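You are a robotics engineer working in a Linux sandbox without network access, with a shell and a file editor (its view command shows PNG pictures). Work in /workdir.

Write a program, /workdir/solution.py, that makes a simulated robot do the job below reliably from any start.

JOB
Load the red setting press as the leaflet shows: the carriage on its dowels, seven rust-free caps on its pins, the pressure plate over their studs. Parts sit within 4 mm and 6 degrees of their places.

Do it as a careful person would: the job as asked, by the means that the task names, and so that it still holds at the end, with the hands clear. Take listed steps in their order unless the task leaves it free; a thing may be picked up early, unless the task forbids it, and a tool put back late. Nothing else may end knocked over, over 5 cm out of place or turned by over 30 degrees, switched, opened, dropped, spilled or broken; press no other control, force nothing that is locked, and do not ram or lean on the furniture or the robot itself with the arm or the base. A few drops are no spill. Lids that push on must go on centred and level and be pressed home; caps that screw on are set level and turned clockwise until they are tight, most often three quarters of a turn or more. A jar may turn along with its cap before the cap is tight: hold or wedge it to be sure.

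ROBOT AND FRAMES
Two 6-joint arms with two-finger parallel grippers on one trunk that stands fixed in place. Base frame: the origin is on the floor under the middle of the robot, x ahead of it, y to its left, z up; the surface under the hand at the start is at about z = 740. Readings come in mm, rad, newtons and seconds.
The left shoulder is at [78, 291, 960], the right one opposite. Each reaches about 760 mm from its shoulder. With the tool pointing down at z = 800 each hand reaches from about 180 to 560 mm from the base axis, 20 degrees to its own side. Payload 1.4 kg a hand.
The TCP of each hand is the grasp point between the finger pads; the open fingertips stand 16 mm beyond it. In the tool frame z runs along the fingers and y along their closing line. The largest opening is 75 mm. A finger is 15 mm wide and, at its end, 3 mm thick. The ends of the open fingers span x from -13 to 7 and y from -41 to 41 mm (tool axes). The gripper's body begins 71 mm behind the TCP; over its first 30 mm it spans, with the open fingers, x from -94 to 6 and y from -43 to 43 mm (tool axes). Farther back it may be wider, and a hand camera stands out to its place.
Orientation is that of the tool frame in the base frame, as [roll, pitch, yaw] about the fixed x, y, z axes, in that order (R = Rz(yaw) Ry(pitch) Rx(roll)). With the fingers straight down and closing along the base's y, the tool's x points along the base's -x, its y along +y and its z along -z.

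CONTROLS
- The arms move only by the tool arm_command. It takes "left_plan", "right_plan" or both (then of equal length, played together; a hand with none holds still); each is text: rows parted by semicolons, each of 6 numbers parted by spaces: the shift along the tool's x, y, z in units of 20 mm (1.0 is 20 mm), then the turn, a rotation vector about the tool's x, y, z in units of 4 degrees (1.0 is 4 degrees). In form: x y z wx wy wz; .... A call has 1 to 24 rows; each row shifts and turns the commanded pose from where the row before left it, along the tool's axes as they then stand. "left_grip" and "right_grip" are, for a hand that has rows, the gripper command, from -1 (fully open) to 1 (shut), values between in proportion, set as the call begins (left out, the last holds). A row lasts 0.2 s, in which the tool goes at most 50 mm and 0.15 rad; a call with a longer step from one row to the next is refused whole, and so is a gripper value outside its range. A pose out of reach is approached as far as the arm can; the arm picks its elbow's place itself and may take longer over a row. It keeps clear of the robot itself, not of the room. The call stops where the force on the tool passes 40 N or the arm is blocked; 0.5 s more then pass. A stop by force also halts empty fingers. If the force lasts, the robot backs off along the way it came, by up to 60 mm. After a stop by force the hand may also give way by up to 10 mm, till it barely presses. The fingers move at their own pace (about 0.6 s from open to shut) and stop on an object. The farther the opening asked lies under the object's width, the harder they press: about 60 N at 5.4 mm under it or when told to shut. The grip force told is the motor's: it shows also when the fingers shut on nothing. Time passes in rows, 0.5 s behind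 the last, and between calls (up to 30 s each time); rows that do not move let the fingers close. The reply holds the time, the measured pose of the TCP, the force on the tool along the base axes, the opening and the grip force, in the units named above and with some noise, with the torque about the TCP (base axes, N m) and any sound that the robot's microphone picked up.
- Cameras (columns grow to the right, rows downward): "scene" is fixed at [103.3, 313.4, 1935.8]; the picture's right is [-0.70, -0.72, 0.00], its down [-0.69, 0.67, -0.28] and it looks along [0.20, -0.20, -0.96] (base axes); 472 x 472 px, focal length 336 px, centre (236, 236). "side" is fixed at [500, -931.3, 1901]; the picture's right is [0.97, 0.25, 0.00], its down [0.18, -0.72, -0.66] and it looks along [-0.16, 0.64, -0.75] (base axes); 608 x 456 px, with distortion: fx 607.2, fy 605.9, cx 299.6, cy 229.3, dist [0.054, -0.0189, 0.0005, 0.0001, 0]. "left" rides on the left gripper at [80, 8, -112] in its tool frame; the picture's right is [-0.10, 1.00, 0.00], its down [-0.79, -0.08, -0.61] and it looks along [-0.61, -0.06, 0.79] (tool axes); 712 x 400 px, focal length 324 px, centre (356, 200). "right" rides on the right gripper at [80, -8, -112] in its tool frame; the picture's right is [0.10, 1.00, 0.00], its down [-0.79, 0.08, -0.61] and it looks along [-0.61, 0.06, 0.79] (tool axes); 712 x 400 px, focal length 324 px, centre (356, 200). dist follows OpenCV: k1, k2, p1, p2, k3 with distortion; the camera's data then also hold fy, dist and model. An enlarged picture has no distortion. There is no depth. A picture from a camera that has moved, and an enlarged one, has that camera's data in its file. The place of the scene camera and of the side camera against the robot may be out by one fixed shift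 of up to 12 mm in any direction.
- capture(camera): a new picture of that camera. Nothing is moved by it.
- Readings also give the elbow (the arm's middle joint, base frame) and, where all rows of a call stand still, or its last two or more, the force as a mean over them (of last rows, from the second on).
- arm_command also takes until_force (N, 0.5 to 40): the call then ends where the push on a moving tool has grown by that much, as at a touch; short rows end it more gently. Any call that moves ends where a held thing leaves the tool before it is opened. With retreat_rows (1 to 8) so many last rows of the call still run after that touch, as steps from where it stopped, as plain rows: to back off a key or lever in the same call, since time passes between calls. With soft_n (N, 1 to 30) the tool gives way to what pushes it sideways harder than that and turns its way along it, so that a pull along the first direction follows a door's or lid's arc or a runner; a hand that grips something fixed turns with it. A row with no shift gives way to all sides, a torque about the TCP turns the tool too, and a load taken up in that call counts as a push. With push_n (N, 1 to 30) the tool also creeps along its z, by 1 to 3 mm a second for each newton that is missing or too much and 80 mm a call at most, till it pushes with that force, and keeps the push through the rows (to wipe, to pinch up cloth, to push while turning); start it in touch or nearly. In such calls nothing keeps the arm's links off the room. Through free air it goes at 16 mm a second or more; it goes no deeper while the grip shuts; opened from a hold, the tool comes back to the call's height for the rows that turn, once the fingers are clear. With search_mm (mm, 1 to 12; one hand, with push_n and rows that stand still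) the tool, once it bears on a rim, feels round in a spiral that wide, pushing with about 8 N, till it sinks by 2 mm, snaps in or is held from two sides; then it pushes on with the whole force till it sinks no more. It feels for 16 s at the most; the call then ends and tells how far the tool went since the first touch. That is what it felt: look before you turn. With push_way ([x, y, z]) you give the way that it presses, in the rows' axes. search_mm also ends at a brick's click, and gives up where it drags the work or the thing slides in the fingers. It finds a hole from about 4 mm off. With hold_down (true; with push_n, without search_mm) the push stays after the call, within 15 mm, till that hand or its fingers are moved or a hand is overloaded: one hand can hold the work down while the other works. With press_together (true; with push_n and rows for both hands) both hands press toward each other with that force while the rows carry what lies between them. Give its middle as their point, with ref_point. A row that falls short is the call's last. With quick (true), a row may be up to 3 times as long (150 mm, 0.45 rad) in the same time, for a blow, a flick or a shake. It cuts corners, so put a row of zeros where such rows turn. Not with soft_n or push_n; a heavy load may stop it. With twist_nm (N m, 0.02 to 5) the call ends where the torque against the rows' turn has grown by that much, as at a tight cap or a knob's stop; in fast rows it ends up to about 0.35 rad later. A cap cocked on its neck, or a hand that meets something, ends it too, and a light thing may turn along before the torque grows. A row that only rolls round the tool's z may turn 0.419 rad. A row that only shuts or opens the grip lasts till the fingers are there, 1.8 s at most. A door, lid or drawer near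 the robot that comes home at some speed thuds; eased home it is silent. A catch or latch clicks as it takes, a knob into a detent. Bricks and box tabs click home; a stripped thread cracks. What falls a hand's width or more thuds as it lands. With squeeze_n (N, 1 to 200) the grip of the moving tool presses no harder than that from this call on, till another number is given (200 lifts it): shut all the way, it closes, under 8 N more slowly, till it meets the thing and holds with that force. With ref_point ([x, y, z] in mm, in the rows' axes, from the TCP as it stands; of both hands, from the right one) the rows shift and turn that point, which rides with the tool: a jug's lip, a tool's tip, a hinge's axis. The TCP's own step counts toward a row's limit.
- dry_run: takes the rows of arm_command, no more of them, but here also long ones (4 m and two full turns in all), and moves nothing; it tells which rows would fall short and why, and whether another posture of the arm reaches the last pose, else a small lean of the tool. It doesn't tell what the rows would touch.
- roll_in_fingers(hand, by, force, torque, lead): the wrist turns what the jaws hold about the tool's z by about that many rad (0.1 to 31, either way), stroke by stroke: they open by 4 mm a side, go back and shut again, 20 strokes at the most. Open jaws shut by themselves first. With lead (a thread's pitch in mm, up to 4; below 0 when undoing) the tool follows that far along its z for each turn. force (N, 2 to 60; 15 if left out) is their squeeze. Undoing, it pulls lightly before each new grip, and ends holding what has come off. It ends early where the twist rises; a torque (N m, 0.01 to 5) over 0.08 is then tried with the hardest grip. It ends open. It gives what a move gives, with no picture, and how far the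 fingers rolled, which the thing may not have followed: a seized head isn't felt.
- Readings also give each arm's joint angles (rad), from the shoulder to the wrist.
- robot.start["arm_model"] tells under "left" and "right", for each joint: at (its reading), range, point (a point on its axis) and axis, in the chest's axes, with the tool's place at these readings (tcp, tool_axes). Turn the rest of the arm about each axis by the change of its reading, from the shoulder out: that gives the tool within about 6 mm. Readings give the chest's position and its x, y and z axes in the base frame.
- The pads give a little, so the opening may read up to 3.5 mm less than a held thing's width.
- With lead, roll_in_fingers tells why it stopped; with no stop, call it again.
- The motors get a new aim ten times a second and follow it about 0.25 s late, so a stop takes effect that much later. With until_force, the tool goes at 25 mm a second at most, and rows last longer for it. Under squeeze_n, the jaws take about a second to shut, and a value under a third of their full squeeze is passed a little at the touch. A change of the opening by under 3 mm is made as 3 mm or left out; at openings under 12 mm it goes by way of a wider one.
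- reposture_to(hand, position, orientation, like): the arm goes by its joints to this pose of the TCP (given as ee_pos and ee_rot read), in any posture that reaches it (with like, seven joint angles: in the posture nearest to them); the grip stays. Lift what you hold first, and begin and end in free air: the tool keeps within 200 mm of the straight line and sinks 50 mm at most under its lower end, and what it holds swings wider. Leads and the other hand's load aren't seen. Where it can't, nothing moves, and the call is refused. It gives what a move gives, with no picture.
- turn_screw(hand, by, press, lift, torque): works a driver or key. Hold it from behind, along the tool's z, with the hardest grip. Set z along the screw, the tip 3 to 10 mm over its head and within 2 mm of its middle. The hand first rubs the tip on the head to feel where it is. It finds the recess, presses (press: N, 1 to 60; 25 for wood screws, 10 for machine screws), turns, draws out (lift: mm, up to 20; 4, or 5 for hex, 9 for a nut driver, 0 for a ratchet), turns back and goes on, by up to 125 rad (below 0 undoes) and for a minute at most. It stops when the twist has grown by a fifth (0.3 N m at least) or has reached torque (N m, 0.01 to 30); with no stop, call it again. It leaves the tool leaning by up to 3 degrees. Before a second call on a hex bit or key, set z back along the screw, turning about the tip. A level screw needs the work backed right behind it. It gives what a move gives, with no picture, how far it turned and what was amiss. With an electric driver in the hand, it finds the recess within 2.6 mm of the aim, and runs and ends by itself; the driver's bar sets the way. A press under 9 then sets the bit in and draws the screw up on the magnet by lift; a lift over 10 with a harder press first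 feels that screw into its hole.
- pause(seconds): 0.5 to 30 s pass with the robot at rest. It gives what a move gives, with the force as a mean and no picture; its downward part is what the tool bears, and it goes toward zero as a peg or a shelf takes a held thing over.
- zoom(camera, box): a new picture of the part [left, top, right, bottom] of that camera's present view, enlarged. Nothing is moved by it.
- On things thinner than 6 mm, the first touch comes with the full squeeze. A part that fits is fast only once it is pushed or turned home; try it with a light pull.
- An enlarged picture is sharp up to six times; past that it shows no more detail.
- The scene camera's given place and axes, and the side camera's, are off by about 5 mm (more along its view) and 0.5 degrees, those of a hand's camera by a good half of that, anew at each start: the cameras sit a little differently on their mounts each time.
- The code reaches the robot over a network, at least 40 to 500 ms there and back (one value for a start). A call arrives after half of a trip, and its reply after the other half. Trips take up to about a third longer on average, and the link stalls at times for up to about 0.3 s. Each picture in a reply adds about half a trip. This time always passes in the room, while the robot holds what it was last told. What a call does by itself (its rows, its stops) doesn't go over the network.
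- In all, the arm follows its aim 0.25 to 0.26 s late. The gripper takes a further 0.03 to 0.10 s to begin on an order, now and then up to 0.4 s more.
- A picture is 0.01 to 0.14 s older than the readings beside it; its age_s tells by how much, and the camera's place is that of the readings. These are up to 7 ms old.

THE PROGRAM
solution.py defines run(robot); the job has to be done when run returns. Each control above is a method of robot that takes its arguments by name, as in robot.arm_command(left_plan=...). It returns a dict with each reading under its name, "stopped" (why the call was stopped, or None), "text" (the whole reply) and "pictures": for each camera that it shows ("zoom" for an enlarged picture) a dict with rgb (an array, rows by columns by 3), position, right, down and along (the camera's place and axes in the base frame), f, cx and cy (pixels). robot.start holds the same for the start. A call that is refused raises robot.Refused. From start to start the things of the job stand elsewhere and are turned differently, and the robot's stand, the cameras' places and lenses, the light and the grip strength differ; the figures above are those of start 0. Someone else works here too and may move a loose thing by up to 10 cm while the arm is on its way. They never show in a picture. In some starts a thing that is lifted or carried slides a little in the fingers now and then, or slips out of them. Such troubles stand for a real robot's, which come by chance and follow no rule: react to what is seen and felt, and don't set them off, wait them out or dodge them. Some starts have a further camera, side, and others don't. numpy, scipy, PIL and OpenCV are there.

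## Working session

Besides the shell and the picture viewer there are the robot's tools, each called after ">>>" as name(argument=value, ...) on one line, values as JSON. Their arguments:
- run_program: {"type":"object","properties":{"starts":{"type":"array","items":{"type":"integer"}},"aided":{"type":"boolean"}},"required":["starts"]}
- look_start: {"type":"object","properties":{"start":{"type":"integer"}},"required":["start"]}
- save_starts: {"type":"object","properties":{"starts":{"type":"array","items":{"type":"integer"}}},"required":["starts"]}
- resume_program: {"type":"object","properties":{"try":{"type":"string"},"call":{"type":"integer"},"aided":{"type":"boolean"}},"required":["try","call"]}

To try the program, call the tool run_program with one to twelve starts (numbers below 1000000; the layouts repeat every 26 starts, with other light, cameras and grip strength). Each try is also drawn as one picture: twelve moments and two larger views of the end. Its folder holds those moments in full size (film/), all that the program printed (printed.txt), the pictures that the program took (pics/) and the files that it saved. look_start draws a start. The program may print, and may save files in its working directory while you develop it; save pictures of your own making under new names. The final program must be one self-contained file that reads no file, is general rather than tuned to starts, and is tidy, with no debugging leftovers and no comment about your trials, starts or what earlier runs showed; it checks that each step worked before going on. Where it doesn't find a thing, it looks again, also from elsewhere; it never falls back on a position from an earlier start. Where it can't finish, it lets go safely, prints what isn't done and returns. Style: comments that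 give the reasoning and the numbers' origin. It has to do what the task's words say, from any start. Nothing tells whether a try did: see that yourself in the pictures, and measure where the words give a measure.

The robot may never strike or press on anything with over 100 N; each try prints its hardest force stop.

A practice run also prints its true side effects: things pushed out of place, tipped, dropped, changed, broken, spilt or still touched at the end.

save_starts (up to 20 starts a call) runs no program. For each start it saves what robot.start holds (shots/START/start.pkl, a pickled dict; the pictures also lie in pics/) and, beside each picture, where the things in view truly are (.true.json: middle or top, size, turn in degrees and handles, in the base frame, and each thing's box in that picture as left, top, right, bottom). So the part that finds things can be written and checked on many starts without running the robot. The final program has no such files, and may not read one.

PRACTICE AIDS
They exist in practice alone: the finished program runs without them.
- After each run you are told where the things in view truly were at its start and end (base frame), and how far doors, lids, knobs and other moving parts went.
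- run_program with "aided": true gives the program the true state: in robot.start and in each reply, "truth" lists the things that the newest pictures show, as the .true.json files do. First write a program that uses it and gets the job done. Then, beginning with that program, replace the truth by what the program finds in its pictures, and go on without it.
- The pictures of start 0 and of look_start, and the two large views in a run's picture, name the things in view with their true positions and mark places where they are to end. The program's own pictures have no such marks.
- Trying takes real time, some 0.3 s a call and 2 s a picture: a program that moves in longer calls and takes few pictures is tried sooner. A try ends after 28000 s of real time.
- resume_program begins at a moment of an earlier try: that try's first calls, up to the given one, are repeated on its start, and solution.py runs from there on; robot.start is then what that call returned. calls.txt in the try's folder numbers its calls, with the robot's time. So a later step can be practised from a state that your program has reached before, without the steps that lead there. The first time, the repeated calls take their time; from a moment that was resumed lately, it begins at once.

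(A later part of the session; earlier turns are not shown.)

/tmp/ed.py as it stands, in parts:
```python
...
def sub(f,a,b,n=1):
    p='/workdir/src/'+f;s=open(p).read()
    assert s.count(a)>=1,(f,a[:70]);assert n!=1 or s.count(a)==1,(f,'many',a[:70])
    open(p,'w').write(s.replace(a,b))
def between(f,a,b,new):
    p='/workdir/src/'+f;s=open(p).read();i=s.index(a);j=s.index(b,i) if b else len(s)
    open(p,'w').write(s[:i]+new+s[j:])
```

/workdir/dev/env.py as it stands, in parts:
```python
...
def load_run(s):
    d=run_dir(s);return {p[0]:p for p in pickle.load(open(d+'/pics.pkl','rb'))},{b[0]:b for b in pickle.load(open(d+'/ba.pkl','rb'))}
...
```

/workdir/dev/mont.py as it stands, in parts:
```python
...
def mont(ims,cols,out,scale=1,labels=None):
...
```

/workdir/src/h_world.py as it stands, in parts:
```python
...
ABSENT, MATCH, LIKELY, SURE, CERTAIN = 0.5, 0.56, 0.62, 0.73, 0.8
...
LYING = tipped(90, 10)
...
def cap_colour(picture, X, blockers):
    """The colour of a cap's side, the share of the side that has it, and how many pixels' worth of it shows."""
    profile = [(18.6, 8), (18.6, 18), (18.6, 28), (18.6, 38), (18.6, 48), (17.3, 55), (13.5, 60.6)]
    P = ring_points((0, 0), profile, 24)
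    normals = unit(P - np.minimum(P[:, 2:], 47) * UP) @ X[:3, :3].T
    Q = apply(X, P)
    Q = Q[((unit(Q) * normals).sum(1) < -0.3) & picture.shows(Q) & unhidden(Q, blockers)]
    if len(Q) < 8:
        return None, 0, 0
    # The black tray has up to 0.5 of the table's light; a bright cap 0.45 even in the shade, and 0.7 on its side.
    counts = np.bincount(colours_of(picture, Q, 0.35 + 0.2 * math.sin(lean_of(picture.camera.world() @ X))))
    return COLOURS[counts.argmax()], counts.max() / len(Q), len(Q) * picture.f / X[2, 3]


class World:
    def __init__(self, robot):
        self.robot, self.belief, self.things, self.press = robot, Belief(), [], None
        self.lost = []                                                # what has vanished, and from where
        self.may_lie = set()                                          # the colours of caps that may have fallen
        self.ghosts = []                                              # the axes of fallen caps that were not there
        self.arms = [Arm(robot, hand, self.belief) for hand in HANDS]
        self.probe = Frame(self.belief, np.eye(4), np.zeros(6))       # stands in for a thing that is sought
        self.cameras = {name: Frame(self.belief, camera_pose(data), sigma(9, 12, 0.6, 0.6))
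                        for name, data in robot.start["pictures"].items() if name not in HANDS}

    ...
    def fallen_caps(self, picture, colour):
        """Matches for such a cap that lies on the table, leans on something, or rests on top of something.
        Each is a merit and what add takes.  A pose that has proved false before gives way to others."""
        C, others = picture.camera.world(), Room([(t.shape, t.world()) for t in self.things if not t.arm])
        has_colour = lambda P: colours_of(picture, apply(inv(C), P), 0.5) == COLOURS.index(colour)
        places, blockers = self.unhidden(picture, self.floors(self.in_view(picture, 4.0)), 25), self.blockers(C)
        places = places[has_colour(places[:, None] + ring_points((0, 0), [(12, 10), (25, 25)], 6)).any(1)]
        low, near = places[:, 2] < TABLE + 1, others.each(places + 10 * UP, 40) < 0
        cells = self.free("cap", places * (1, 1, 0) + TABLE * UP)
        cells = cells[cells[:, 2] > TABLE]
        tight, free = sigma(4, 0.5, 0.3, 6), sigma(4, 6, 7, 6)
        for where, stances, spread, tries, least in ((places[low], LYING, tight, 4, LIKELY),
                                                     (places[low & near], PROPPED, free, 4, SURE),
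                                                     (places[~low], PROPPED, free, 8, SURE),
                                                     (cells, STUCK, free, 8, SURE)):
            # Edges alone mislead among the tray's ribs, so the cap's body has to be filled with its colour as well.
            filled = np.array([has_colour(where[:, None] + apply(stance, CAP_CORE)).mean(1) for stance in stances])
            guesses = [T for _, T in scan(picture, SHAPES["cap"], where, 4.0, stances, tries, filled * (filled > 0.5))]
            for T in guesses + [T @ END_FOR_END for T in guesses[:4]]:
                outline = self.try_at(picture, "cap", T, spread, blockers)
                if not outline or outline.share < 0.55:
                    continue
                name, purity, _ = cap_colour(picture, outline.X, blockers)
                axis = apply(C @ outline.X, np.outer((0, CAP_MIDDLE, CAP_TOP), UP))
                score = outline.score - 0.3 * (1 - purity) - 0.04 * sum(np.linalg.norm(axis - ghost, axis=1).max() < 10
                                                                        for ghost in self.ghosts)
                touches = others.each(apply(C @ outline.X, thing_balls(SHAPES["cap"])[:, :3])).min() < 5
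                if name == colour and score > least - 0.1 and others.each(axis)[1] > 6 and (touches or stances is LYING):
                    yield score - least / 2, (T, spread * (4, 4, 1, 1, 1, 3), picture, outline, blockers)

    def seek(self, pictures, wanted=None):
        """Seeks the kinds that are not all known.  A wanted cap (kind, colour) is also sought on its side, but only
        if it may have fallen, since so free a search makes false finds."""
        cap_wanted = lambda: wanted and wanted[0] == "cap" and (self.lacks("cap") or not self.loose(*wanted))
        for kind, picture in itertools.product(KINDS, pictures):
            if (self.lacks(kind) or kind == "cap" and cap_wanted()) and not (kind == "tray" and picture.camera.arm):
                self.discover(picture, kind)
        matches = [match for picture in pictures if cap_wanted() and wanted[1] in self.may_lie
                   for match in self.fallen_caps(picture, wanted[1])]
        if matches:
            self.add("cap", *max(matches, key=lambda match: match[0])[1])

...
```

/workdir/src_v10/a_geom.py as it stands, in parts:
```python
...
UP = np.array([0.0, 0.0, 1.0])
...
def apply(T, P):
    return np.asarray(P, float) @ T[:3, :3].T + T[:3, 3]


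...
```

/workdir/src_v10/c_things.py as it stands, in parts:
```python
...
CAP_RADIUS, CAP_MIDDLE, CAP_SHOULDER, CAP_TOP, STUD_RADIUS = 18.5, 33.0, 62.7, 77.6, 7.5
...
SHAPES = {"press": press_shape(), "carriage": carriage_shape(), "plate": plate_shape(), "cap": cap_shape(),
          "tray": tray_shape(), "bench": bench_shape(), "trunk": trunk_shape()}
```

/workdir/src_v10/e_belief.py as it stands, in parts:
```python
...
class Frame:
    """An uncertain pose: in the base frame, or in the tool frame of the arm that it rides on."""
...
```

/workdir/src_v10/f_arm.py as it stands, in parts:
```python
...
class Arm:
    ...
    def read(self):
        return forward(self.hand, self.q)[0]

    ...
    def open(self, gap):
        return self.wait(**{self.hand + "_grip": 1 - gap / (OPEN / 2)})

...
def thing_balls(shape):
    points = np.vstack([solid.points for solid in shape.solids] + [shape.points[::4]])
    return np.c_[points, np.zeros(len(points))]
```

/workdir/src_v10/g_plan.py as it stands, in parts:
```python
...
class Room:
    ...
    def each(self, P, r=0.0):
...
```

View /tmp/a.png

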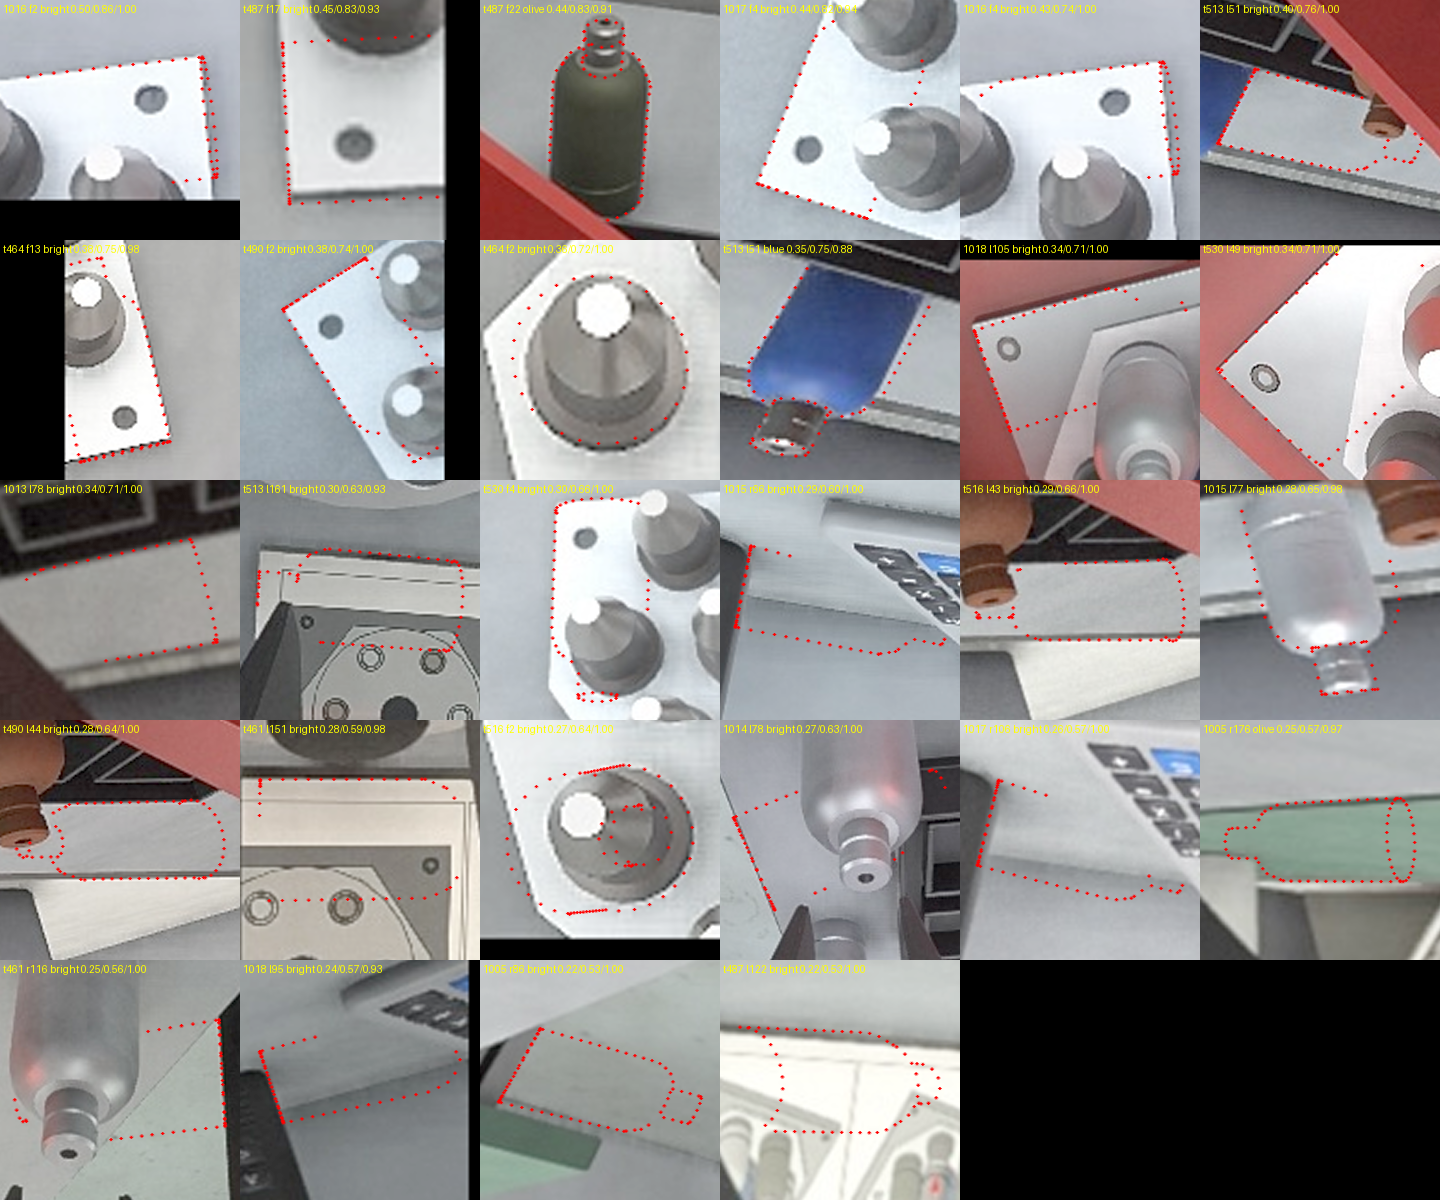

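```bash
cd /workdir; cat > /tmp/e2.py <<'EOF'
exec(open('/workdir/dev/ed.py').read())
between('h_world.py','                name, purity, _ = cap_colour','    def seek(','''                name, purity, _ = cap_colour(picture, outline.X, blockers)
                axis = apply(C @ outline.X, np.outer((0, CAP_MIDDLE, CAP_TOP), UP))
                score = outline.score - 0.04 * sum(np.linalg.norm(axis - ghost, axis=1).max() < 10
                                                   for ghost in self.ghosts)
                if stances is not LYING:
                    score -= 0.2 * (1 - outline.share)        # half an outline fits many a corner
                touches = others.each(apply(C @ outline.X, thing_balls(SHAPES["cap"])[:, :3])).min() < 5
                # Olive and blue vouch for a cap, but grey is everywhere.
                if (name == colour and purity > 0.7 and score > (least if colour == "bright" else LIKELY)
                        and others.each(axis)[1] > 6 and (touches or stances is LYING)):
                    yield (score + 0.3 * purity - least / 2,
                           (T, spread * (4, 4, 1, 1, 1, 3), picture, outline, blockers))

''')
sub('h_world.py','PROPPED, free, 8, SURE)','PROPPED, free, 8, CERTAIN)')
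sub('h_world.py','STUCK, free, 8, SURE)','STUCK, free, 8, CERTAIN)')
sub('h_world.py','0.35 + 0.2 * math.sin','0.35 + 0.17 * math.sin')
sub('h_world.py',"        self.probe = Frame(",'''        self.probe = Frame(''')
EOF
python3 /tmp/e2.py
for d in runs/03[2-8]* runs/042*; do [ -f $d/log.txt ] && { s=$(grep -m1 "found tray" $d/log.txt | awk '{print $1,$4}'); n=${d##*start}; echo -n "$((n%26)):${s:-NONE}  "; }; done; echo; python3 - <<'EOF'
exec(open('/workdir/dev/env.py').read())
P,B=load_run('042_start605')
mont([cv2.imdecode(P[n][2],1)[...,::-1] for n in sorted(P)],6,'/tmp/a.png',.45,sorted(P))
EOF
```

```text
23:[24] 0.88  6:[22] 0.91  7:[25] 0.91  17:[25] 0.90  21:[22] 0.88  23:[23] 0.86  24:[21] 0.89  25:[25] 0.86  17:[25] 0.89  21:[22] 0.88  7:[22] 0.87  14:[22] 0.90  18:[22] 0.92  20:[21] 0.86  0:[25] 0.87  3:[21] 0.86  1:[20] 0.82  2:[24] 0.86  4:[22] 0.88  5:[21] 0.89  8:[24] 0.86  9:[22] 0.92  10:[21] 0.88  11:[25] 0.84  12:[22] 0.89  13:[21] 0.88  15:[24] 0.89  16:[21] 0.88  10:[21] 0.88  19:[21] 0.90  22:[22] 0.89  19:[21] 0.88  22:[21] 0.87  19:[20] 0.90  22:[20] 0.89  10:[22] 0.89  17:[23] 0.91  24:[24] 0.86  25:[22] 0.84  0:[22] 0.89  1:[22] 0.81  2:[21] 0.86  3:[22] 0.88  4:[22] 0.91  7:[237] 0.85  17:[21] 0.90  7:[23] 0.91  17:[24] 0.89  17:[20] 0.90  3:[22] 0.89  5:[22] 0.87  7:NONE  10:[22] 0.88  12:[21] 0.91  14:[22] 0.87  16:[25] 0.83  18:[22] 0.92  20:[21] 0.91  22:[24] 0.87  24:[22] 0.87  0:[26] 0.85  
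```

View /tmp/a.png

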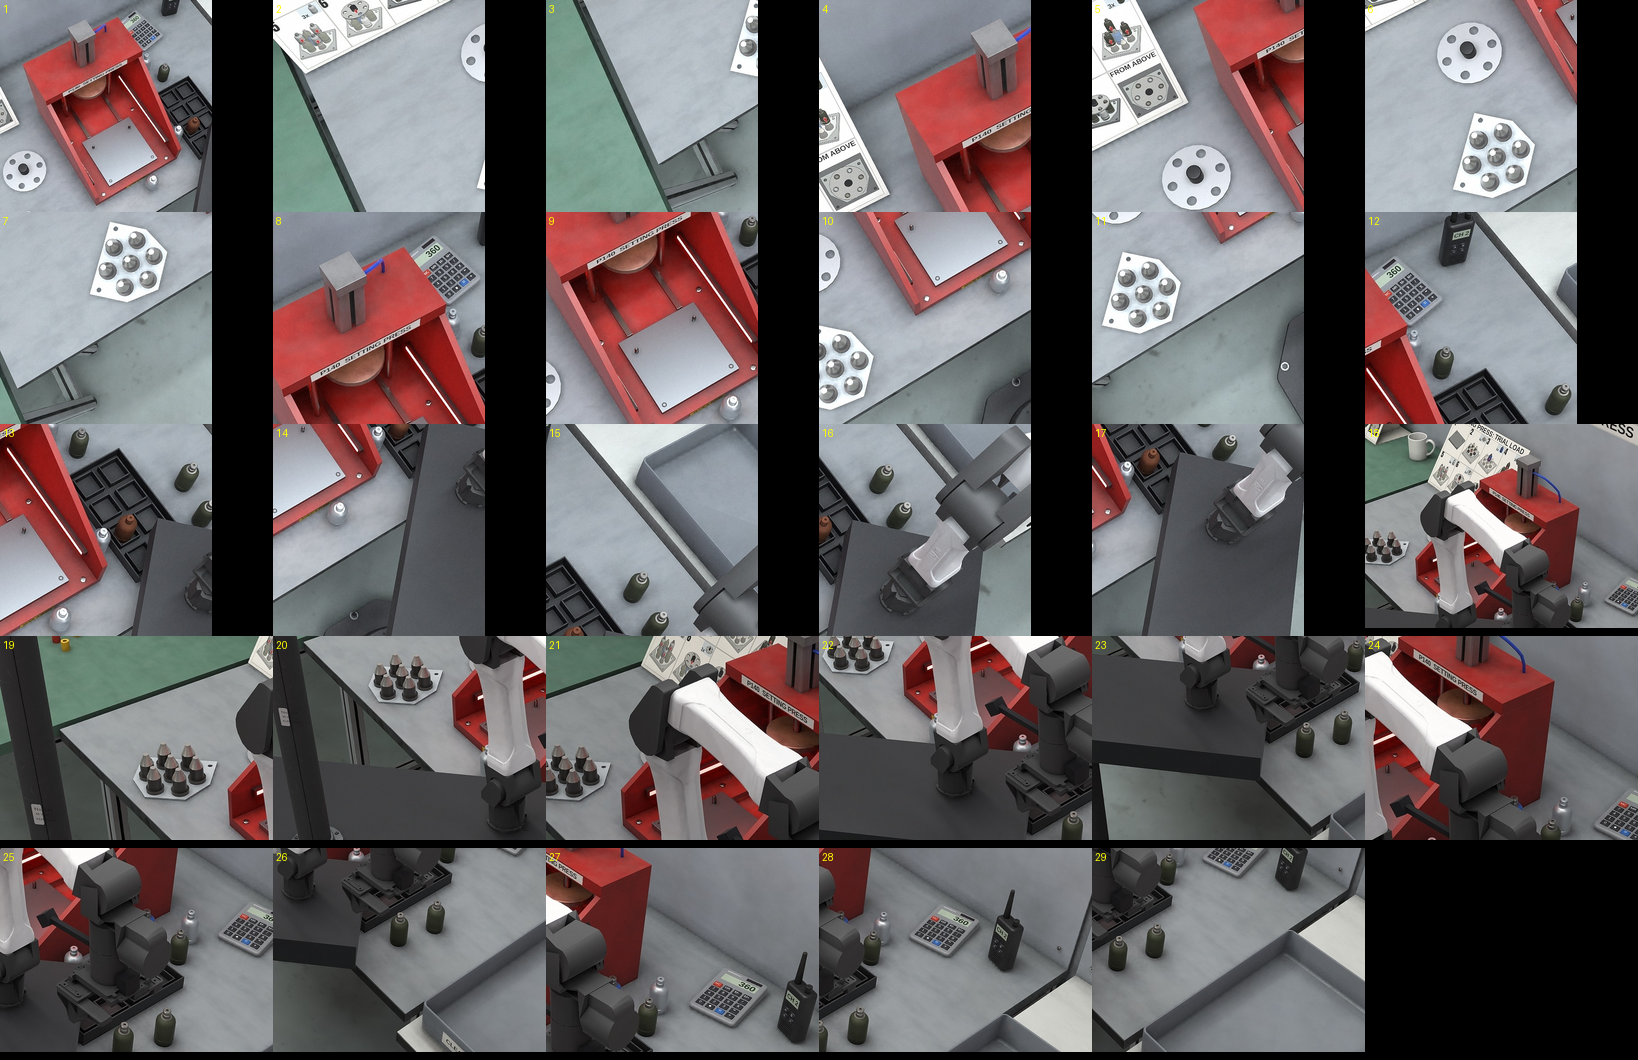

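```bash
cd /workdir; ls; ls src dev; wc -l src/*; diff -r src src_v10 | head -400
```

```text
dev
pics
runs
shots
show.py
solution.py
src
src_v1
src_v10
src_v2
src_v3
src_v4
src_v5
src_v6
src_v7
src_v8
src_v9
start0
dev:
ba.py
base.py
base2.py
build.sh
crop.py
ed.py
env.py
final_v10.py
final_v9.py
fit0.py
layouts.py
m.py
mont.py
pics.py
pmodel.py
rect.py
s.sh
t_ba.py
t_board.py
t_board2.py
t_cases.py
t_col.py
t_col2.py
t_disc.py
t_ekf.py
t_err.py
t_err2.py
t_fall.py
t_fall2.py
t_fall3.py
t_fallen.py
t_fallen2.py
t_fallen3.py
t_false.py
t_find.py
t_first.py
t_first2.py
t_gap.py
t_ghost.py
t_groove.py
t_hard.py
t_lying.py
t_mc.py
t_mc2.py
t_mc3.py
t_path.py
t_pin.py
t_plan.py
t_press.py
t_prop.py
t_rows.py
t_scan.py
t_score.py
t_sees.py
t_slips.py
t_thin.py
t_tilt.py
t_tint.py
t_tint2.py
x_data.py
x_debug.py
x_drop.py
x_ghost.py
x_land.py
x_resume.py
x_soft.py
x_step.py
x_stop.py
x_survey.py

src:
a_geom.py
b_shapes.py
c_things.py
d_vision.py
e_belief.py
f_arm.py
g_plan.py
h_world.py
i_job.py
   151 src/a_geom.py
   107 src/b_shapes.py
   124 src/c_things.py
   202 src/d_vision.py
    78 src/e_belief.py
   176 src/f_arm.py
   245 src/g_plan.py
   386 src/h_world.py
   528 src/i_job.py
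  1997 total
diff -r src/d_vision.py src_v10/d_vision.py
21d20
<         self.soft = cv2.GaussianBlur(self.image, (0, 0), 1.2)        # for colours, which the grain upsets
173,178c172,175
< def scan(picture, shape, places, step, stances, count, odds=None):
<     """Merits and poses of the likeliest ways for a shape to rest on places (step mm apart) in these stances.
<     odds (0 to 1, by stance and place) is what else speaks for each way."""
<     view, shown = inv(picture.camera.world()), picture.shows(apply(inv(picture.camera.world()), places), 0)
<     merit = shown * (np.ones((len(stances), 1)) if odds is None else odds)
<     places, merit = places[merit.any(0)], merit[:, merit.any(0)]
---
> def scan(picture, shape, places, step, stances, count):
>     """Merits and poses of the likeliest ways for a shape to rest on places (step mm apart) in these stances."""
>     view = inv(picture.camera.world())
>     places = places[picture.shows(apply(view, places), 0)]
182a180
>     merit, best = np.zeros(len(places)), np.zeros(len(places), int)
188,189c186,187
<         for k in np.flatnonzero(merit[:, i].any(1)):
<             o = Outline(picture, shape, view @ shifted(stances[k], middle), border=-1e4)
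---
>         for k, stance in enumerate(stances):
>             o = Outline(picture, shape, view @ shifted(stance, middle), border=-1e4)
190a189,190
>             if len(o.u) < 10:
>                 continue
192,196c192,195
<             merit[k, i] *= (picture.edge_strength(picture.pixels(Q), o.normals[some], blur) @ o.weights[some]
<                             / max(o.weights[some].sum(), 5))
<     # Two ways count as one if they agree to 22 mm, both at the shape's origin and 60 mm up its axis.
<     k, i = np.unravel_index(np.argsort(-merit, axis=None)[:20000], merit.shape)
<     merit, ends = merit[k, i], np.array([apply(T, np.outer((0, 60), UP)) for T in stances])[k] + places[i, None]
---
>             m = picture.edge_strength(picture.pixels(Q), o.normals[some], blur) @ o.weights[some]
>             m /= o.weights[some].sum()
>             best[i] = np.where(m > merit[i], k, best[i])
>             merit[i] = np.maximum(m, merit[i])
199,201c198,200
<         n = merit.argmax()
<         found.append((merit[n], shifted(stances[k[n]], places[i[n]])))
<         merit[np.linalg.norm(ends - ends[n], axis=2).max(1) < 22] = 0
---
>         i = merit.argmax()
>         found.append((merit[i], shifted(stances[best[i]], places[i])))
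>         merit[np.linalg.norm(places - places[i], axis=1) < 22] = 0
diff -r src/h_world.py src_v10/h_world.py
32d31
< CAP_CORE = ring_points((0, 0), [(13, 7), (13, 28), (13, 49)], 6)        # points well inside its coloured body
66,79d64
< def colours_of(picture, Q, dark):
<     """The names of the colours that a picture shows at points of its camera's frame.  They are measured against the
<     grey table, which takes out the camera's cast; what is grey and under the share dark of that has no name."""
<     u = np.clip(picture.pixels(Q), 0, picture.size - 1).astype(int)
<     r, g, b = np.moveaxis(picture.soft[u[..., 1], u[..., 0]] / np.median(picture.camera.greys, 0), -1, 0) + 0.01
<     # Blue to green is 1.8 for blue caps, 1.0 for bright ones, 0.8 for olive and 0.7 for rust.  Red to green is 1.7
<     # for rust and more for the press; it is 1.0 for the others, and up to 1.35 where they mirror the press.
<     return np.select([b > 1.35 * g, (b < 0.92 * g) & (r > 1.36 * g), b < 0.92 * g, (g > dark) & (r < 1.6 * g)],
<                      range(1, 5), 0)
< 
< 
< COLOURS = [None, "blue", "rusty", "olive", "bright"]
< 
< 
81,82c66,67
<     """The colour of a cap's side, the share of the side that has it, and how many pixels' worth of it shows."""
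<     profile = [(18.6, 8), (18.6, 18), (18.6, 28), (18.6, 38), (18.6, 48), (17.3, 55), (13.5, 60.6)]
---
>     """The colour of a cap's side, and how many pixels' worth of it shows."""
>     profile = [(18.6, 18), (18.6, 28), (18.6, 38), (18.6, 48), (17.3, 55), (13.5, 60.6)]
88,91c73,82
<         return None, 0, 0
<     # The black tray has up to 0.5 of the table's light; a bright cap 0.45 even in the shade, and 0.7 on its side.
<     counts = np.bincount(colours_of(picture, Q, 0.35 + 0.17 * math.sin(lean_of(picture.camera.world() @ X))))
<     return COLOURS[counts.argmax()], counts.max() / len(Q), len(Q) * picture.f / X[2, 3]
---
>         return None, 0
>     u = picture.pixels(Q).astype(int)
>     r, g, b = np.median(picture.image[u[:, 1], u[:, 0]], 0) + 1
>     # The black tray has a green of up to 70.  A bright cap has 65 or more even in the shade, and 115 on its side.
>     if g < 55 + 35 * math.sin(lean_of(picture.camera.world() @ X)) and 0.95 < b / g < 1.4:
>         return None, 0
>     # Blue to green is about 1.8 for blue caps, 1.0 for bright ones and 0.75 for the others, which are darker too.
>     # Red to green is 1.7 for rust and 1.0 for olive; it is asked last, as bright caps mirror the press.
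>     colour = "blue" if b > 1.4 * g else "bright" if b / g + g / 400 > 1.1 else "rusty" if r > 1.36 * g else "olive"
>     return colour, len(Q) * picture.f / X[2, 3]
218c209
<             colour, _, weight = cap_colour(picture, outline.X, blockers)
---
>             colour, weight = cap_colour(picture, outline.X, blockers)
251d241
<         self.note_grey(picture)
296,301d285
<     def note_grey(self, picture):
<         """Notes what colour the bare table has for a picture's camera."""
<         u = picture.pixels(apply(inv(picture.camera.world()), self.unhidden(picture, self.in_view(picture, 12.0), 1)))
<         if len(u) > 60:
<             picture.camera.greys.append(np.median(picture.soft[tuple(u.astype(int).T[::-1])], 0))
< 
326d309
<         has_colour = lambda P: colours_of(picture, apply(inv(C), P), 0.5) == COLOURS.index(colour)
328d310
<         places = places[has_colour(places[:, None] + ring_points((0, 0), [(12, 10), (25, 25)], 6)).any(1)]
331d312
<         cells = cells[cells[:, 2] > TABLE]
334,340c315,319
<                                                      (places[low & near], PROPPED, free, 4, SURE),
<                                                      (places[~low], PROPPED, free, 8, CERTAIN),
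<                                                      (cells, STUCK, free, 8, CERTAIN)):
<             # Edges alone mislead among the tray's ribs, so the cap's body has to be filled with its colour as well.
<             filled = np.array([has_colour(where[:, None] + apply(stance, CAP_CORE)).mean(1) for stance in stances])
<             guesses = [T for _, T in scan(picture, SHAPES["cap"], where, 4.0, stances, tries, filled * (filled > 0.5))]
<             for T in guesses + [T @ END_FOR_END for T in guesses[:4]]:
---
>                                                      (places[low & near], PROPPED, free, 3, SURE),
>                                                      (places[~low], PROPPED, free, 10, CERTAIN),
>                                                      (cells[cells[:, 2] > TABLE], STUCK, free, 6, CERTAIN)):
>             guesses = [T for _, T in scan(picture, SHAPES["cap"], where, 4.0, stances, tries)]
>             for T in guesses + [T @ END_FOR_END for T in guesses if stances is LYING]:
342c321
<                 if not outline or outline.share < 0.55:
---
>                 if not outline or outline.share < 0.55 or cap_colour(picture, outline.X, blockers)[0] != colour:
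344d322
<                 name, purity, _ = cap_colour(picture, outline.X, blockers)
348,349d325
<                 if stances is not LYING:
<                     score -= 0.2 * (1 - outline.share)        # half an outline fits many a corner
351,355c327,328
<                 # Olive and blue vouch for a cap, but grey is everywhere.
<                 if (name == colour and purity > 0.7 and score > (least if colour == "bright" else LIKELY)
<                         and others.each(axis)[1] > 6 and (touches or stances is LYING)):
<                     yield (score + 0.3 * purity - least / 2,
<                            (T, spread * (4, 4, 1, 1, 1, 3), picture, outline, blockers))
---
>                 if score > least and others.each(axis)[1] > 6 and (touches or stances is LYING):
>                     yield score - least / 2, (T, spread * (4, 4, 1, 1, 1, 3), picture, outline, blockers)
```

```bash
cd /workdir; cat src/a_geom.py src/b_shapes.py src/c_things.py
```

```text
"""Loads the setting press: the carriage on its dowels, seven rust-free caps on its pins, the plate on their studs.

The arms' readings are several degrees out and the parts have only 2 mm of play, so nothing is placed blind.
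Edge models of the things are fitted to the pictures, and one Kalman filter ties together what the cameras see,
where they sit and how the joints err.  Each part is found, looked at from close by, taken in a hold that is free
both where it stands and where it goes, lowered while the hand's camera sees it and its seat together, and checked.
What has been moved, has slipped or sits askew is sought again and taken anew.
"""
import collections
import contextlib
import functools
import itertools
import math

import cv2
import numpy as np
from scipy.spatial import ConvexHull
from scipy.spatial.distance import cdist
from scipy.spatial.transform import Rotation

# ======================================================================================
# Frames.  Lengths are in mm, angles in rad; a pose is a 4 x 4 matrix.
# ======================================================================================
DEG = math.pi / 180
UP = np.array([0.0, 0.0, 1.0])
HANDS = ("left", "right")


def pose(p=(0, 0, 0), R=None):
    T = np.eye(4)
    T[:3, 3] = p
    if R is not None:
        T[:3, :3] = R
    return T


def inv(T):
    return pose(-T[:3, :3].T @ T[:3, 3], T[:3, :3].T)


def apply(T, P):
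    return np.asarray(P, float) @ T[:3, :3].T + T[:3, 3]


def turn(v):
    return cv2.Rodrigues(np.asarray(v, float))[0]


def turn_vector(R):
    return Rotation.from_matrix(R).as_rotvec()


def rot_z(a):
    return turn([0.0, 0.0, a])


def flat(x, y, z, yaw=0.0):
    """Pose of a thing that stands upright."""
    return pose((x, y, z), rot_z(yaw))


def yaw_of(T):
    return math.atan2(T[1, 0], T[0, 0])


def lean_of(T):
    return math.acos(min(1.0, max(-1.0, T[2, 2])))


def wrap(a, period=2 * math.pi):
    return (a + period / 2) % period - period / 2


def unit(v):
    return v / np.maximum(np.linalg.norm(v, axis=-1, keepdims=True), 1e-9)


def nudge(T, d):
    """T shifted by d[:3] and turned by d[3:] about its own origin, both along the outer axes."""
    return pose(T[:3, 3] + d[:3], turn(d[3:]) @ T[:3, :3])


def offset(A, B):
    """The d for which nudge(A, d) is B."""
    return np.r_[B[:3, 3] - A[:3, 3], turn_vector(B[:3, :3] @ A[:3, :3].T)]


def shifted(T, v):
    T = np.array(T)
    T[..., :3, 3] += v
    return T


def tool_axes(heading, tilt):
    """Fingers down with the camera at the back, then swung forward by tilt, toward heading.
    The closing line stays level, so an upright round thing can be held at any tilt."""
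    return rot_z(heading) @ turn([0.0, -tilt, 0.0]) @ np.diag([-1.0, 1.0, -1.0])


# ======================================================================================
# Arm kinematics.  Link sizes and joint ranges are those of robot.start["arm_model"].
# Joints here: azimuth, shoulder, elbow, wrist pitch, wrist swing, roll (the last two 0 when straight).
# ======================================================================================
ARM_BASE = {"left": np.array([60.0, 300.0, 960.0]), "right": np.array([60.0, -300.0, 960.0])}
SHOULDER_OUT, UPPER_ARM, FOREARM, FOREARM_BEND = 20.0, 264.0, 252.3, 0.2398
WRIST_LINK, TCP_ALONG, TCP_ASIDE = 74.0, 166.2, 44.3
JOINT_LOW = np.array([-2.58, -1.536, 0.035, -1.536, -1.536, -2.059])
JOINT_HIGH = np.array([2.58, 2.059, 3.054, 1.536, 1.536, 2.059])


def forward(hand, q):
    """Tool pose, a point on each joint's axis, and those axes; q may be an array of postures."""
    q = np.moveaxis(q, -1, 0)[..., None]
    out = np.cos(q[0]) * (1, 0, 0) + np.sin(q[0]) * (0, 1, 0)
    side = np.cos(q[0]) * (0, 1, 0) - np.sin(q[0]) * (1, 0, 0)
    way = lambda a: np.sin(a) * out + np.cos(a) * UP
    pitch = q[1] + q[2] + q[3]
    base = ARM_BASE[hand] + 0 * out
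    shoulder = base + SHOULDER_OUT * out
    elbow = shoulder + UPPER_ARM * way(q[1])
    wrist = elbow + FOREARM * way(q[1] + q[2] - FOREARM_BEND)
    knuckle = wrist + WRIST_LINK * way(pitch)
    x0 = way(pitch + math.pi / 2)
    z = np.cos(q[4]) * way(pitch) + np.sin(q[4]) * side
    y0 = np.cos(q[4]) * side - np.sin(q[4]) * way(pitch)
    x = np.cos(q[5]) * x0 + np.sin(q[5]) * y0
    y = np.cos(q[5]) * y0 - np.sin(q[5]) * x0
    T = np.tile(np.eye(4), x.shape[:-1] + (1, 1))
    T[..., :3, :] = np.stack([x, y, z, knuckle + TCP_ALONG * z + TCP_ASIDE * x], -1)
    return (T, np.stack([base, shoulder, elbow, wrist, knuckle, knuckle], -2),
            np.stack([UP + 0 * out, side, side, side, -x0, z], -2))


def inverse(hand, T):
    """Joint angles (elbow up) for tool poses; where the links are too short, the elbow comes out straight."""
    x, _, z, tcp = np.moveaxis(np.asarray(T)[..., :3, :], -1, 0)
    k = tcp - TCP_ALONG * z - TCP_ASIDE * x - ARM_BASE[hand]
    azimuth = np.arctan2(k[..., 1], k[..., 0])
    outward = lambda v: v[..., 0] * np.cos(azimuth) + v[..., 1] * np.sin(azimuth)
    sideways = lambda v: v[..., 1] * np.cos(azimuth) - v[..., 0] * np.sin(azimuth)
    swing = np.arcsin(np.clip(sideways(z), -1, 1))
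    pitch = np.arctan2(outward(z), z[..., 2]) % (2 * math.pi)
    r = outward(k) - SHOULDER_OUT - WRIST_LINK * np.sin(pitch)
    h = k[..., 2] - WRIST_LINK * np.cos(pitch)
    c = np.clip((r * r + h * h - UPPER_ARM ** 2 - FOREARM ** 2) / (2 * UPPER_ARM * FOREARM), -1, 1)
    shoulder = np.arctan2(r, h) - np.arctan2(FOREARM * np.sqrt(1 - c * c), UPPER_ARM + FOREARM * c)
    elbow = np.arccos(c) + FOREARM_BEND
    roll = np.arctan2(
        np.cos(swing) * sideways(x) - np.sin(swing) * (np.sin(pitch) * outward(x) + np.cos(pitch) * x[..., 2]),
        np.cos(pitch) * outward(x) - np.sin(pitch) * x[..., 2])
    return np.stack([azimuth, shoulder, elbow, pitch - shoulder - elbow, swing, roll], -1)


# ======================================================================================
# Shapes.  A shape has edges (to be matched with pictures) and convex solids (which hide
# edges and which the arm must keep clear of), all in its own frame.
# ======================================================================================
class Solid:
    """The convex hull of some points, kept as half spaces."""

    def __init__(self, points):
        self.points = points = np.asarray(points, float)
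        planes = ConvexHull(points).equations
        planes = planes[np.unique(np.round(planes, 3) + 0.0, axis=0, return_index=True)[1]]
        self.n, self.d = planes[:, :3], planes[:, 3]
        self.low, self.high = points.min(0), points.max(0)
        self.middle = (self.low + self.high) / 2
        self.radius = np.linalg.norm(points - self.middle, axis=1).max()

    def distance(self, P):
        """Signed distance; round corners it comes out a little short, which is the safe side."""
        return (P @ self.n.T + self.d).max(-1)

    def hides(self, eye, P, grow):
        """Which points P lie behind the solid (made larger by grow) as seen from eye."""
        ray = P - eye
        t = np.clip(ray @ (self.middle - eye) / (ray * ray).sum(1), 0, 1)
        near = np.linalg.norm(eye + t[:, None] * ray - self.middle, axis=1) < self.radius + 2 * abs(grow)
        hidden = np.zeros(len(P), bool)
        if near.any():
            rate = ray[near] @ self.n.T
            rate[np.abs(rate) < 1e-9] = 1e-9
            cut = -(self.n @ eye + self.d - grow) / rate
            enter = np.where(rate < 0, cut, 0.0).max(1)
            leave = np.where(rate > 0, cut, 1.0).min(1)
            hidden[near] = enter < leave
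        return hidden


def box_points(x, y, z):
    return [(a, b, c) for a in x for b in y for c in z]


def ring_points(centre, profile, n=12):
    a = np.arange(n) * 2 * math.pi / n
    return np.vstack([np.c_[centre[0] + r * np.cos(a), centre[1] + r * np.sin(a), np.full(n, z)] for r, z in profile])


def hexagon(radius):
    return [(radius * math.cos(a), radius * math.sin(a)) for a in (30 + 60 * np.arange(6)) * DEG]


class Shape:
    def __init__(self, spacing):
        self.spacing = spacing
        self.points, self.steps = np.zeros((0, 3)), np.zeros((0, 3))
        self.cones, self.bends, self.solids = [], [], []

    def line(self, *corners):
        for a, b in zip(np.array(corners, float), np.array(corners[1:], float)):
            n = max(1, round(np.linalg.norm(b - a) / self.spacing))
            self._add(a + np.outer(np.arange(n) + 0.5, b - a) / n, np.tile((b - a) / n, (n, 1)))

    def circle(self, centre, r, z):
        self._add(*self._ring(centre, r, z))

    def lathe(self, centre, profile, rims=()):
        """A convex turned body; profile is (radius, height) from below, rims are its sharp rings."""
        self.cones += [(*centre, *a, *b) for a, b in zip(profile, profile[1:])]
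        self.solids.append(Solid(ring_points(centre, profile)))
        for i in rims:
            self.circle(centre, *profile[i])
        for i in set(range(1, len(profile) - 1)) - set(rims):
            points, steps = self._ring(centre, *profile[i])
            out = np.cross(unit(steps), UP)
            faces = [out * (b[1] - a[1]) - UP * (b[0] - a[0]) for a, b in (profile[i - 1:i + 1], profile[i:i + 2])]
            self.bends.append((points, steps, *faces))

    def block(self, points):
        self.solids.append(Solid(points))

    def _ring(self, centre, r, z):
        n = max(12, round(2 * math.pi * r / self.spacing))
        a = np.arange(n) * 2 * math.pi / n
        return ring_points(centre, [(r, z)], n), np.c_[-np.sin(a), np.cos(a), 0 * a] * 2 * math.pi * r / n

    def _add(self, points, steps):
        self.points, self.steps = np.vstack([self.points, points]), np.vstack([self.steps, steps])

    def edges(self, eye):
        """Edge samples and their steps: the sharp edges, and the turned bodies' outlines seen from eye."""
        points, steps = [self.points], [self.steps]
        for x, y, r0, z0, r1, z1 in self.cones:
            graze = (r0 + (r1 - r0) / (z1 - z0) * (eye[2] - z0)) / max(math.hypot(eye[0] - x, eye[1] - y), 1e-6)
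            if abs(graze) >= 1:
                continue
            n = max(1, round(math.hypot(r1 - r0, z1 - z0) / self.spacing))
            for sign in (-1, 1):
                a = math.atan2(eye[1] - y, eye[0] - x) + sign * math.acos(graze)
                start = np.array([x + r0 * math.cos(a), y + r0 * math.sin(a), z0])
                step = np.array([(r1 - r0) * math.cos(a), (r1 - r0) * math.sin(a), z1 - z0]) / n
                points.append(start + np.outer(np.arange(n) + 0.5, step))
                steps.append(np.tile(step, (n, 1)))
        for ring, step, below, above in self.bends:
            outline = ((eye - ring) * below).sum(1) * ((eye - ring) * above).sum(1) < 0
            points.append(ring[outline])
            steps.append(step[outline])
        return np.vstack(points), np.vstack(steps)


# ======================================================================================
# The things.  Their sizes are measured in the hand cameras' pictures.  Each frame has its
# origin in the middle of the thing's underside; the press's lies on the table under the centre
# pin's place, with x toward its rear and y toward its left.
# ======================================================================================
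TABLE = 740.0
BED, DOWEL_TOP, COLLAR, PIN_TOP = 34.0, 52.0, 13.0, 59.0
CAP_RADIUS, CAP_MIDDLE, CAP_SHOULDER, CAP_TOP, STUD_RADIUS = 18.5, 33.0, 62.7, 77.6, 7.5
TRAY_HALF, TRAY_FLOOR = (131.0, 68.0), 6.0
PINS = [(0.0, 0.0)] + hexagon(50.0)


def press_shape():
    s = Shape(4.0)
    front, head, rear, inner, outer, base = -105.6, 141.7, 273.0, 139.5, 151.4, 22.0
    for x, y, z in (((-80, 88), (-88, 88), (base, BED)),                  # bed
                    ((head, rear), (-outer, outer), (251, 276)),          # head
                    ((177, 228), (-25, 25), (276, 390))):                 # cylinder
        s.line(*[(x[i], y[j], z[1]) for i, j in ((0, 0), (1, 0), (1, 1), (0, 1), (0, 0))])
        s.block(box_points(x, y, z))
    s.block(box_points((front, rear), (-outer, outer), (0, base)))
    s.block(box_points((rear - 12, rear), (-outer, outer), (0, 251)))
    s.block(ring_points((200, 0), [(56, 160), (56, 251)]))                # ram
    s.block(box_points((185, 220), (-150, -25), (276, 380)))              # room for the hose
    s.line((front, -outer, 0), (front, outer, 0))
    s.line((front, -inner, base), (front, inner, base))
    for k in (-1, 1):
        s.lathe((52, 66 * k), [(3, BED), (3, DOWEL_TOP)], [1])
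        s.circle((-68.3, 76.8 * k), 4, BED)                               # screw heads
        s.circle((-90.4, 116.1 * k), 5, base + 0.5)
        s.circle((113, 116.1 * k), 5, base + 0.5)
        s.block([(x, y * k, z) for y in (inner, outer)                    # side wall
                 for x, z in ((front, 0), (front, 85), (head, 251), (rear, 251), (rear, 0))])
        for y in (inner, outer):
            s.line((front, y * k, base), (front, y * k, 85), (head, y * k, 251))
        s.line((front, inner * k, 85), (front, outer * k, 85))
        s.line((front, outer * k, 0), (rear, outer * k, 0), (rear, outer * k, 276))
        s.line((front, inner * k, base), (rear - 12, inner * k, base))
        s.line(*[(x, 128.4 * k, z) for x, z in ((218.6, 61.3), (-56, 61.3), (-56, 71.8), (218.6, 71.8))])
        s.block(box_points((-56, 218.6), (129 * k, inner * k), (61.3, 71.8)))     # lamp strip
        s.line(*[(x, y * k, 29) for x, y in ((240, 52.1), (94, 52.1), (94, 64.3), (240, 64.3))])   # rail
        s.block(ring_points((205, 82 * k), [(9, base), (9, 251)], 6))     # post
    return s


def carriage_shape():
    s = Shape(2.5)
    rim = [(68, -78), (68, 78), (-12, 78), (-68, 40), (-68, -40), (-12, -78)]
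    s.line(*[(*c, 5) for c in rim + rim[:1]])
    s.block([(*c, z) for c in rim for z in (0, 5)])
    for k in (-1, 1):
        s.circle((52, 66 * k), 5, 5)
    for c in PINS:
        s.lathe(c, [(17.8, 5), (17.8, COLLAR)], [0, 1])
        s.lathe(c, [(13.7, COLLAR), (13.7, 37.7), (5.4, PIN_TOP)], [1, 2])
    return s


def plate_shape():
    s = Shape(2.5)
    s.lathe((0, 0), [(68, 0), (68, 6.5)], [1])
    for c in PINS[1:]:
        s.circle(c, 9.6, 6.5)
    s.lathe((0, 0), [(14.8, 7), (14.8, 34), (14, 36)], [0])
    return s


def cap_shape():
    s = Shape(2.0)
    s.lathe((0, 0), [(CAP_RADIUS, 0), (CAP_RADIUS, 52), (15.7, 58.6), (10.3, CAP_SHOULDER)], [0])
    s.lathe((0, 0), [(STUD_RADIUS, CAP_SHOULDER), (STUD_RADIUS, CAP_TOP)], [0, 1])
    return s


def tray_shape():
    s = Shape(4.0)
    x, y = TRAY_HALF
    for z in (0, 30):
        s.line((-x, -y, z), (x, -y, z), (x, y, z), (-x, y, z), (-x, -y, z))
    s.block(box_points((-x, x), (-y, y), (0, 30)))
    return s


def bench_shape():
    """What stands round the press, in the press's frame; it is only kept clear of."""
    s = Shape(4.0)
    s.block(box_points((-228, 468), (-548, 652), (-40, 0)))               # table top
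    s.block(box_points((468, 600), (-1000, 1000), (-40, 900)))            # wall
    s.block([(x, y, z) for y in (190, 625) for x, z in ((200, 0), (330, 320), (468, 320), (468, 0))])   # leaflet
    s.block(box_points((265, 445), (-385, -255), (0, 25)))                # calculator
    s.block(box_points((355, 445), (-525, -435), (0, 260)))               # radio
    s.block(box_points((-228, 468), (-1000, -585), (-40, 80)))            # the next bench with its crate
    return s


def trunk_shape():
    """The board that carries the arms and the mast behind it, in the base frame."""
    s = Shape(4.0)
    s.block(box_points((-100, 162), (-438, 438), (795, 860)))
    s.block(box_points((-80, 10), (-40, 40), (860, 2000)))
    return s


# A finger's cross sections in the tool frame: z, least x, thickness.  Its straight edge is at x = 6.
FINGER = np.array([(16, -7.5, 3), (-11, -32, 7.6), (-45, -70, 22), (-64, -94, 28)])


@functools.cache
def gripper_shape(gap):
    s = Shape(2.5)
    for k in (-1, 1):
        y = lambda t: k * (gap / 2 + t)
        s.line((-53.7, y(2.6), -36), (-7.5, y(0.1), 15.6), (5.9, y(0), 15.6), (5.9, y(2.9), 15.6),
               (5.9, y(7.65), -11), (5.9, y(21.9), -45))
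        for pair in zip(FINGER, FINGER[1:]):
            s.block([p for z, x, t in pair for p in box_points((x, 6), (y(0), y(t)), (z,))])
    s.block(box_points((-94, 6), (-80, 80), (-100, -64)))
    return s


SHAPES = {"press": press_shape(), "carriage": carriage_shape(), "plate": plate_shape(), "cap": cap_shape(),
          "tray": tray_shape(), "bench": bench_shape(), "trunk": trunk_shape()}
```

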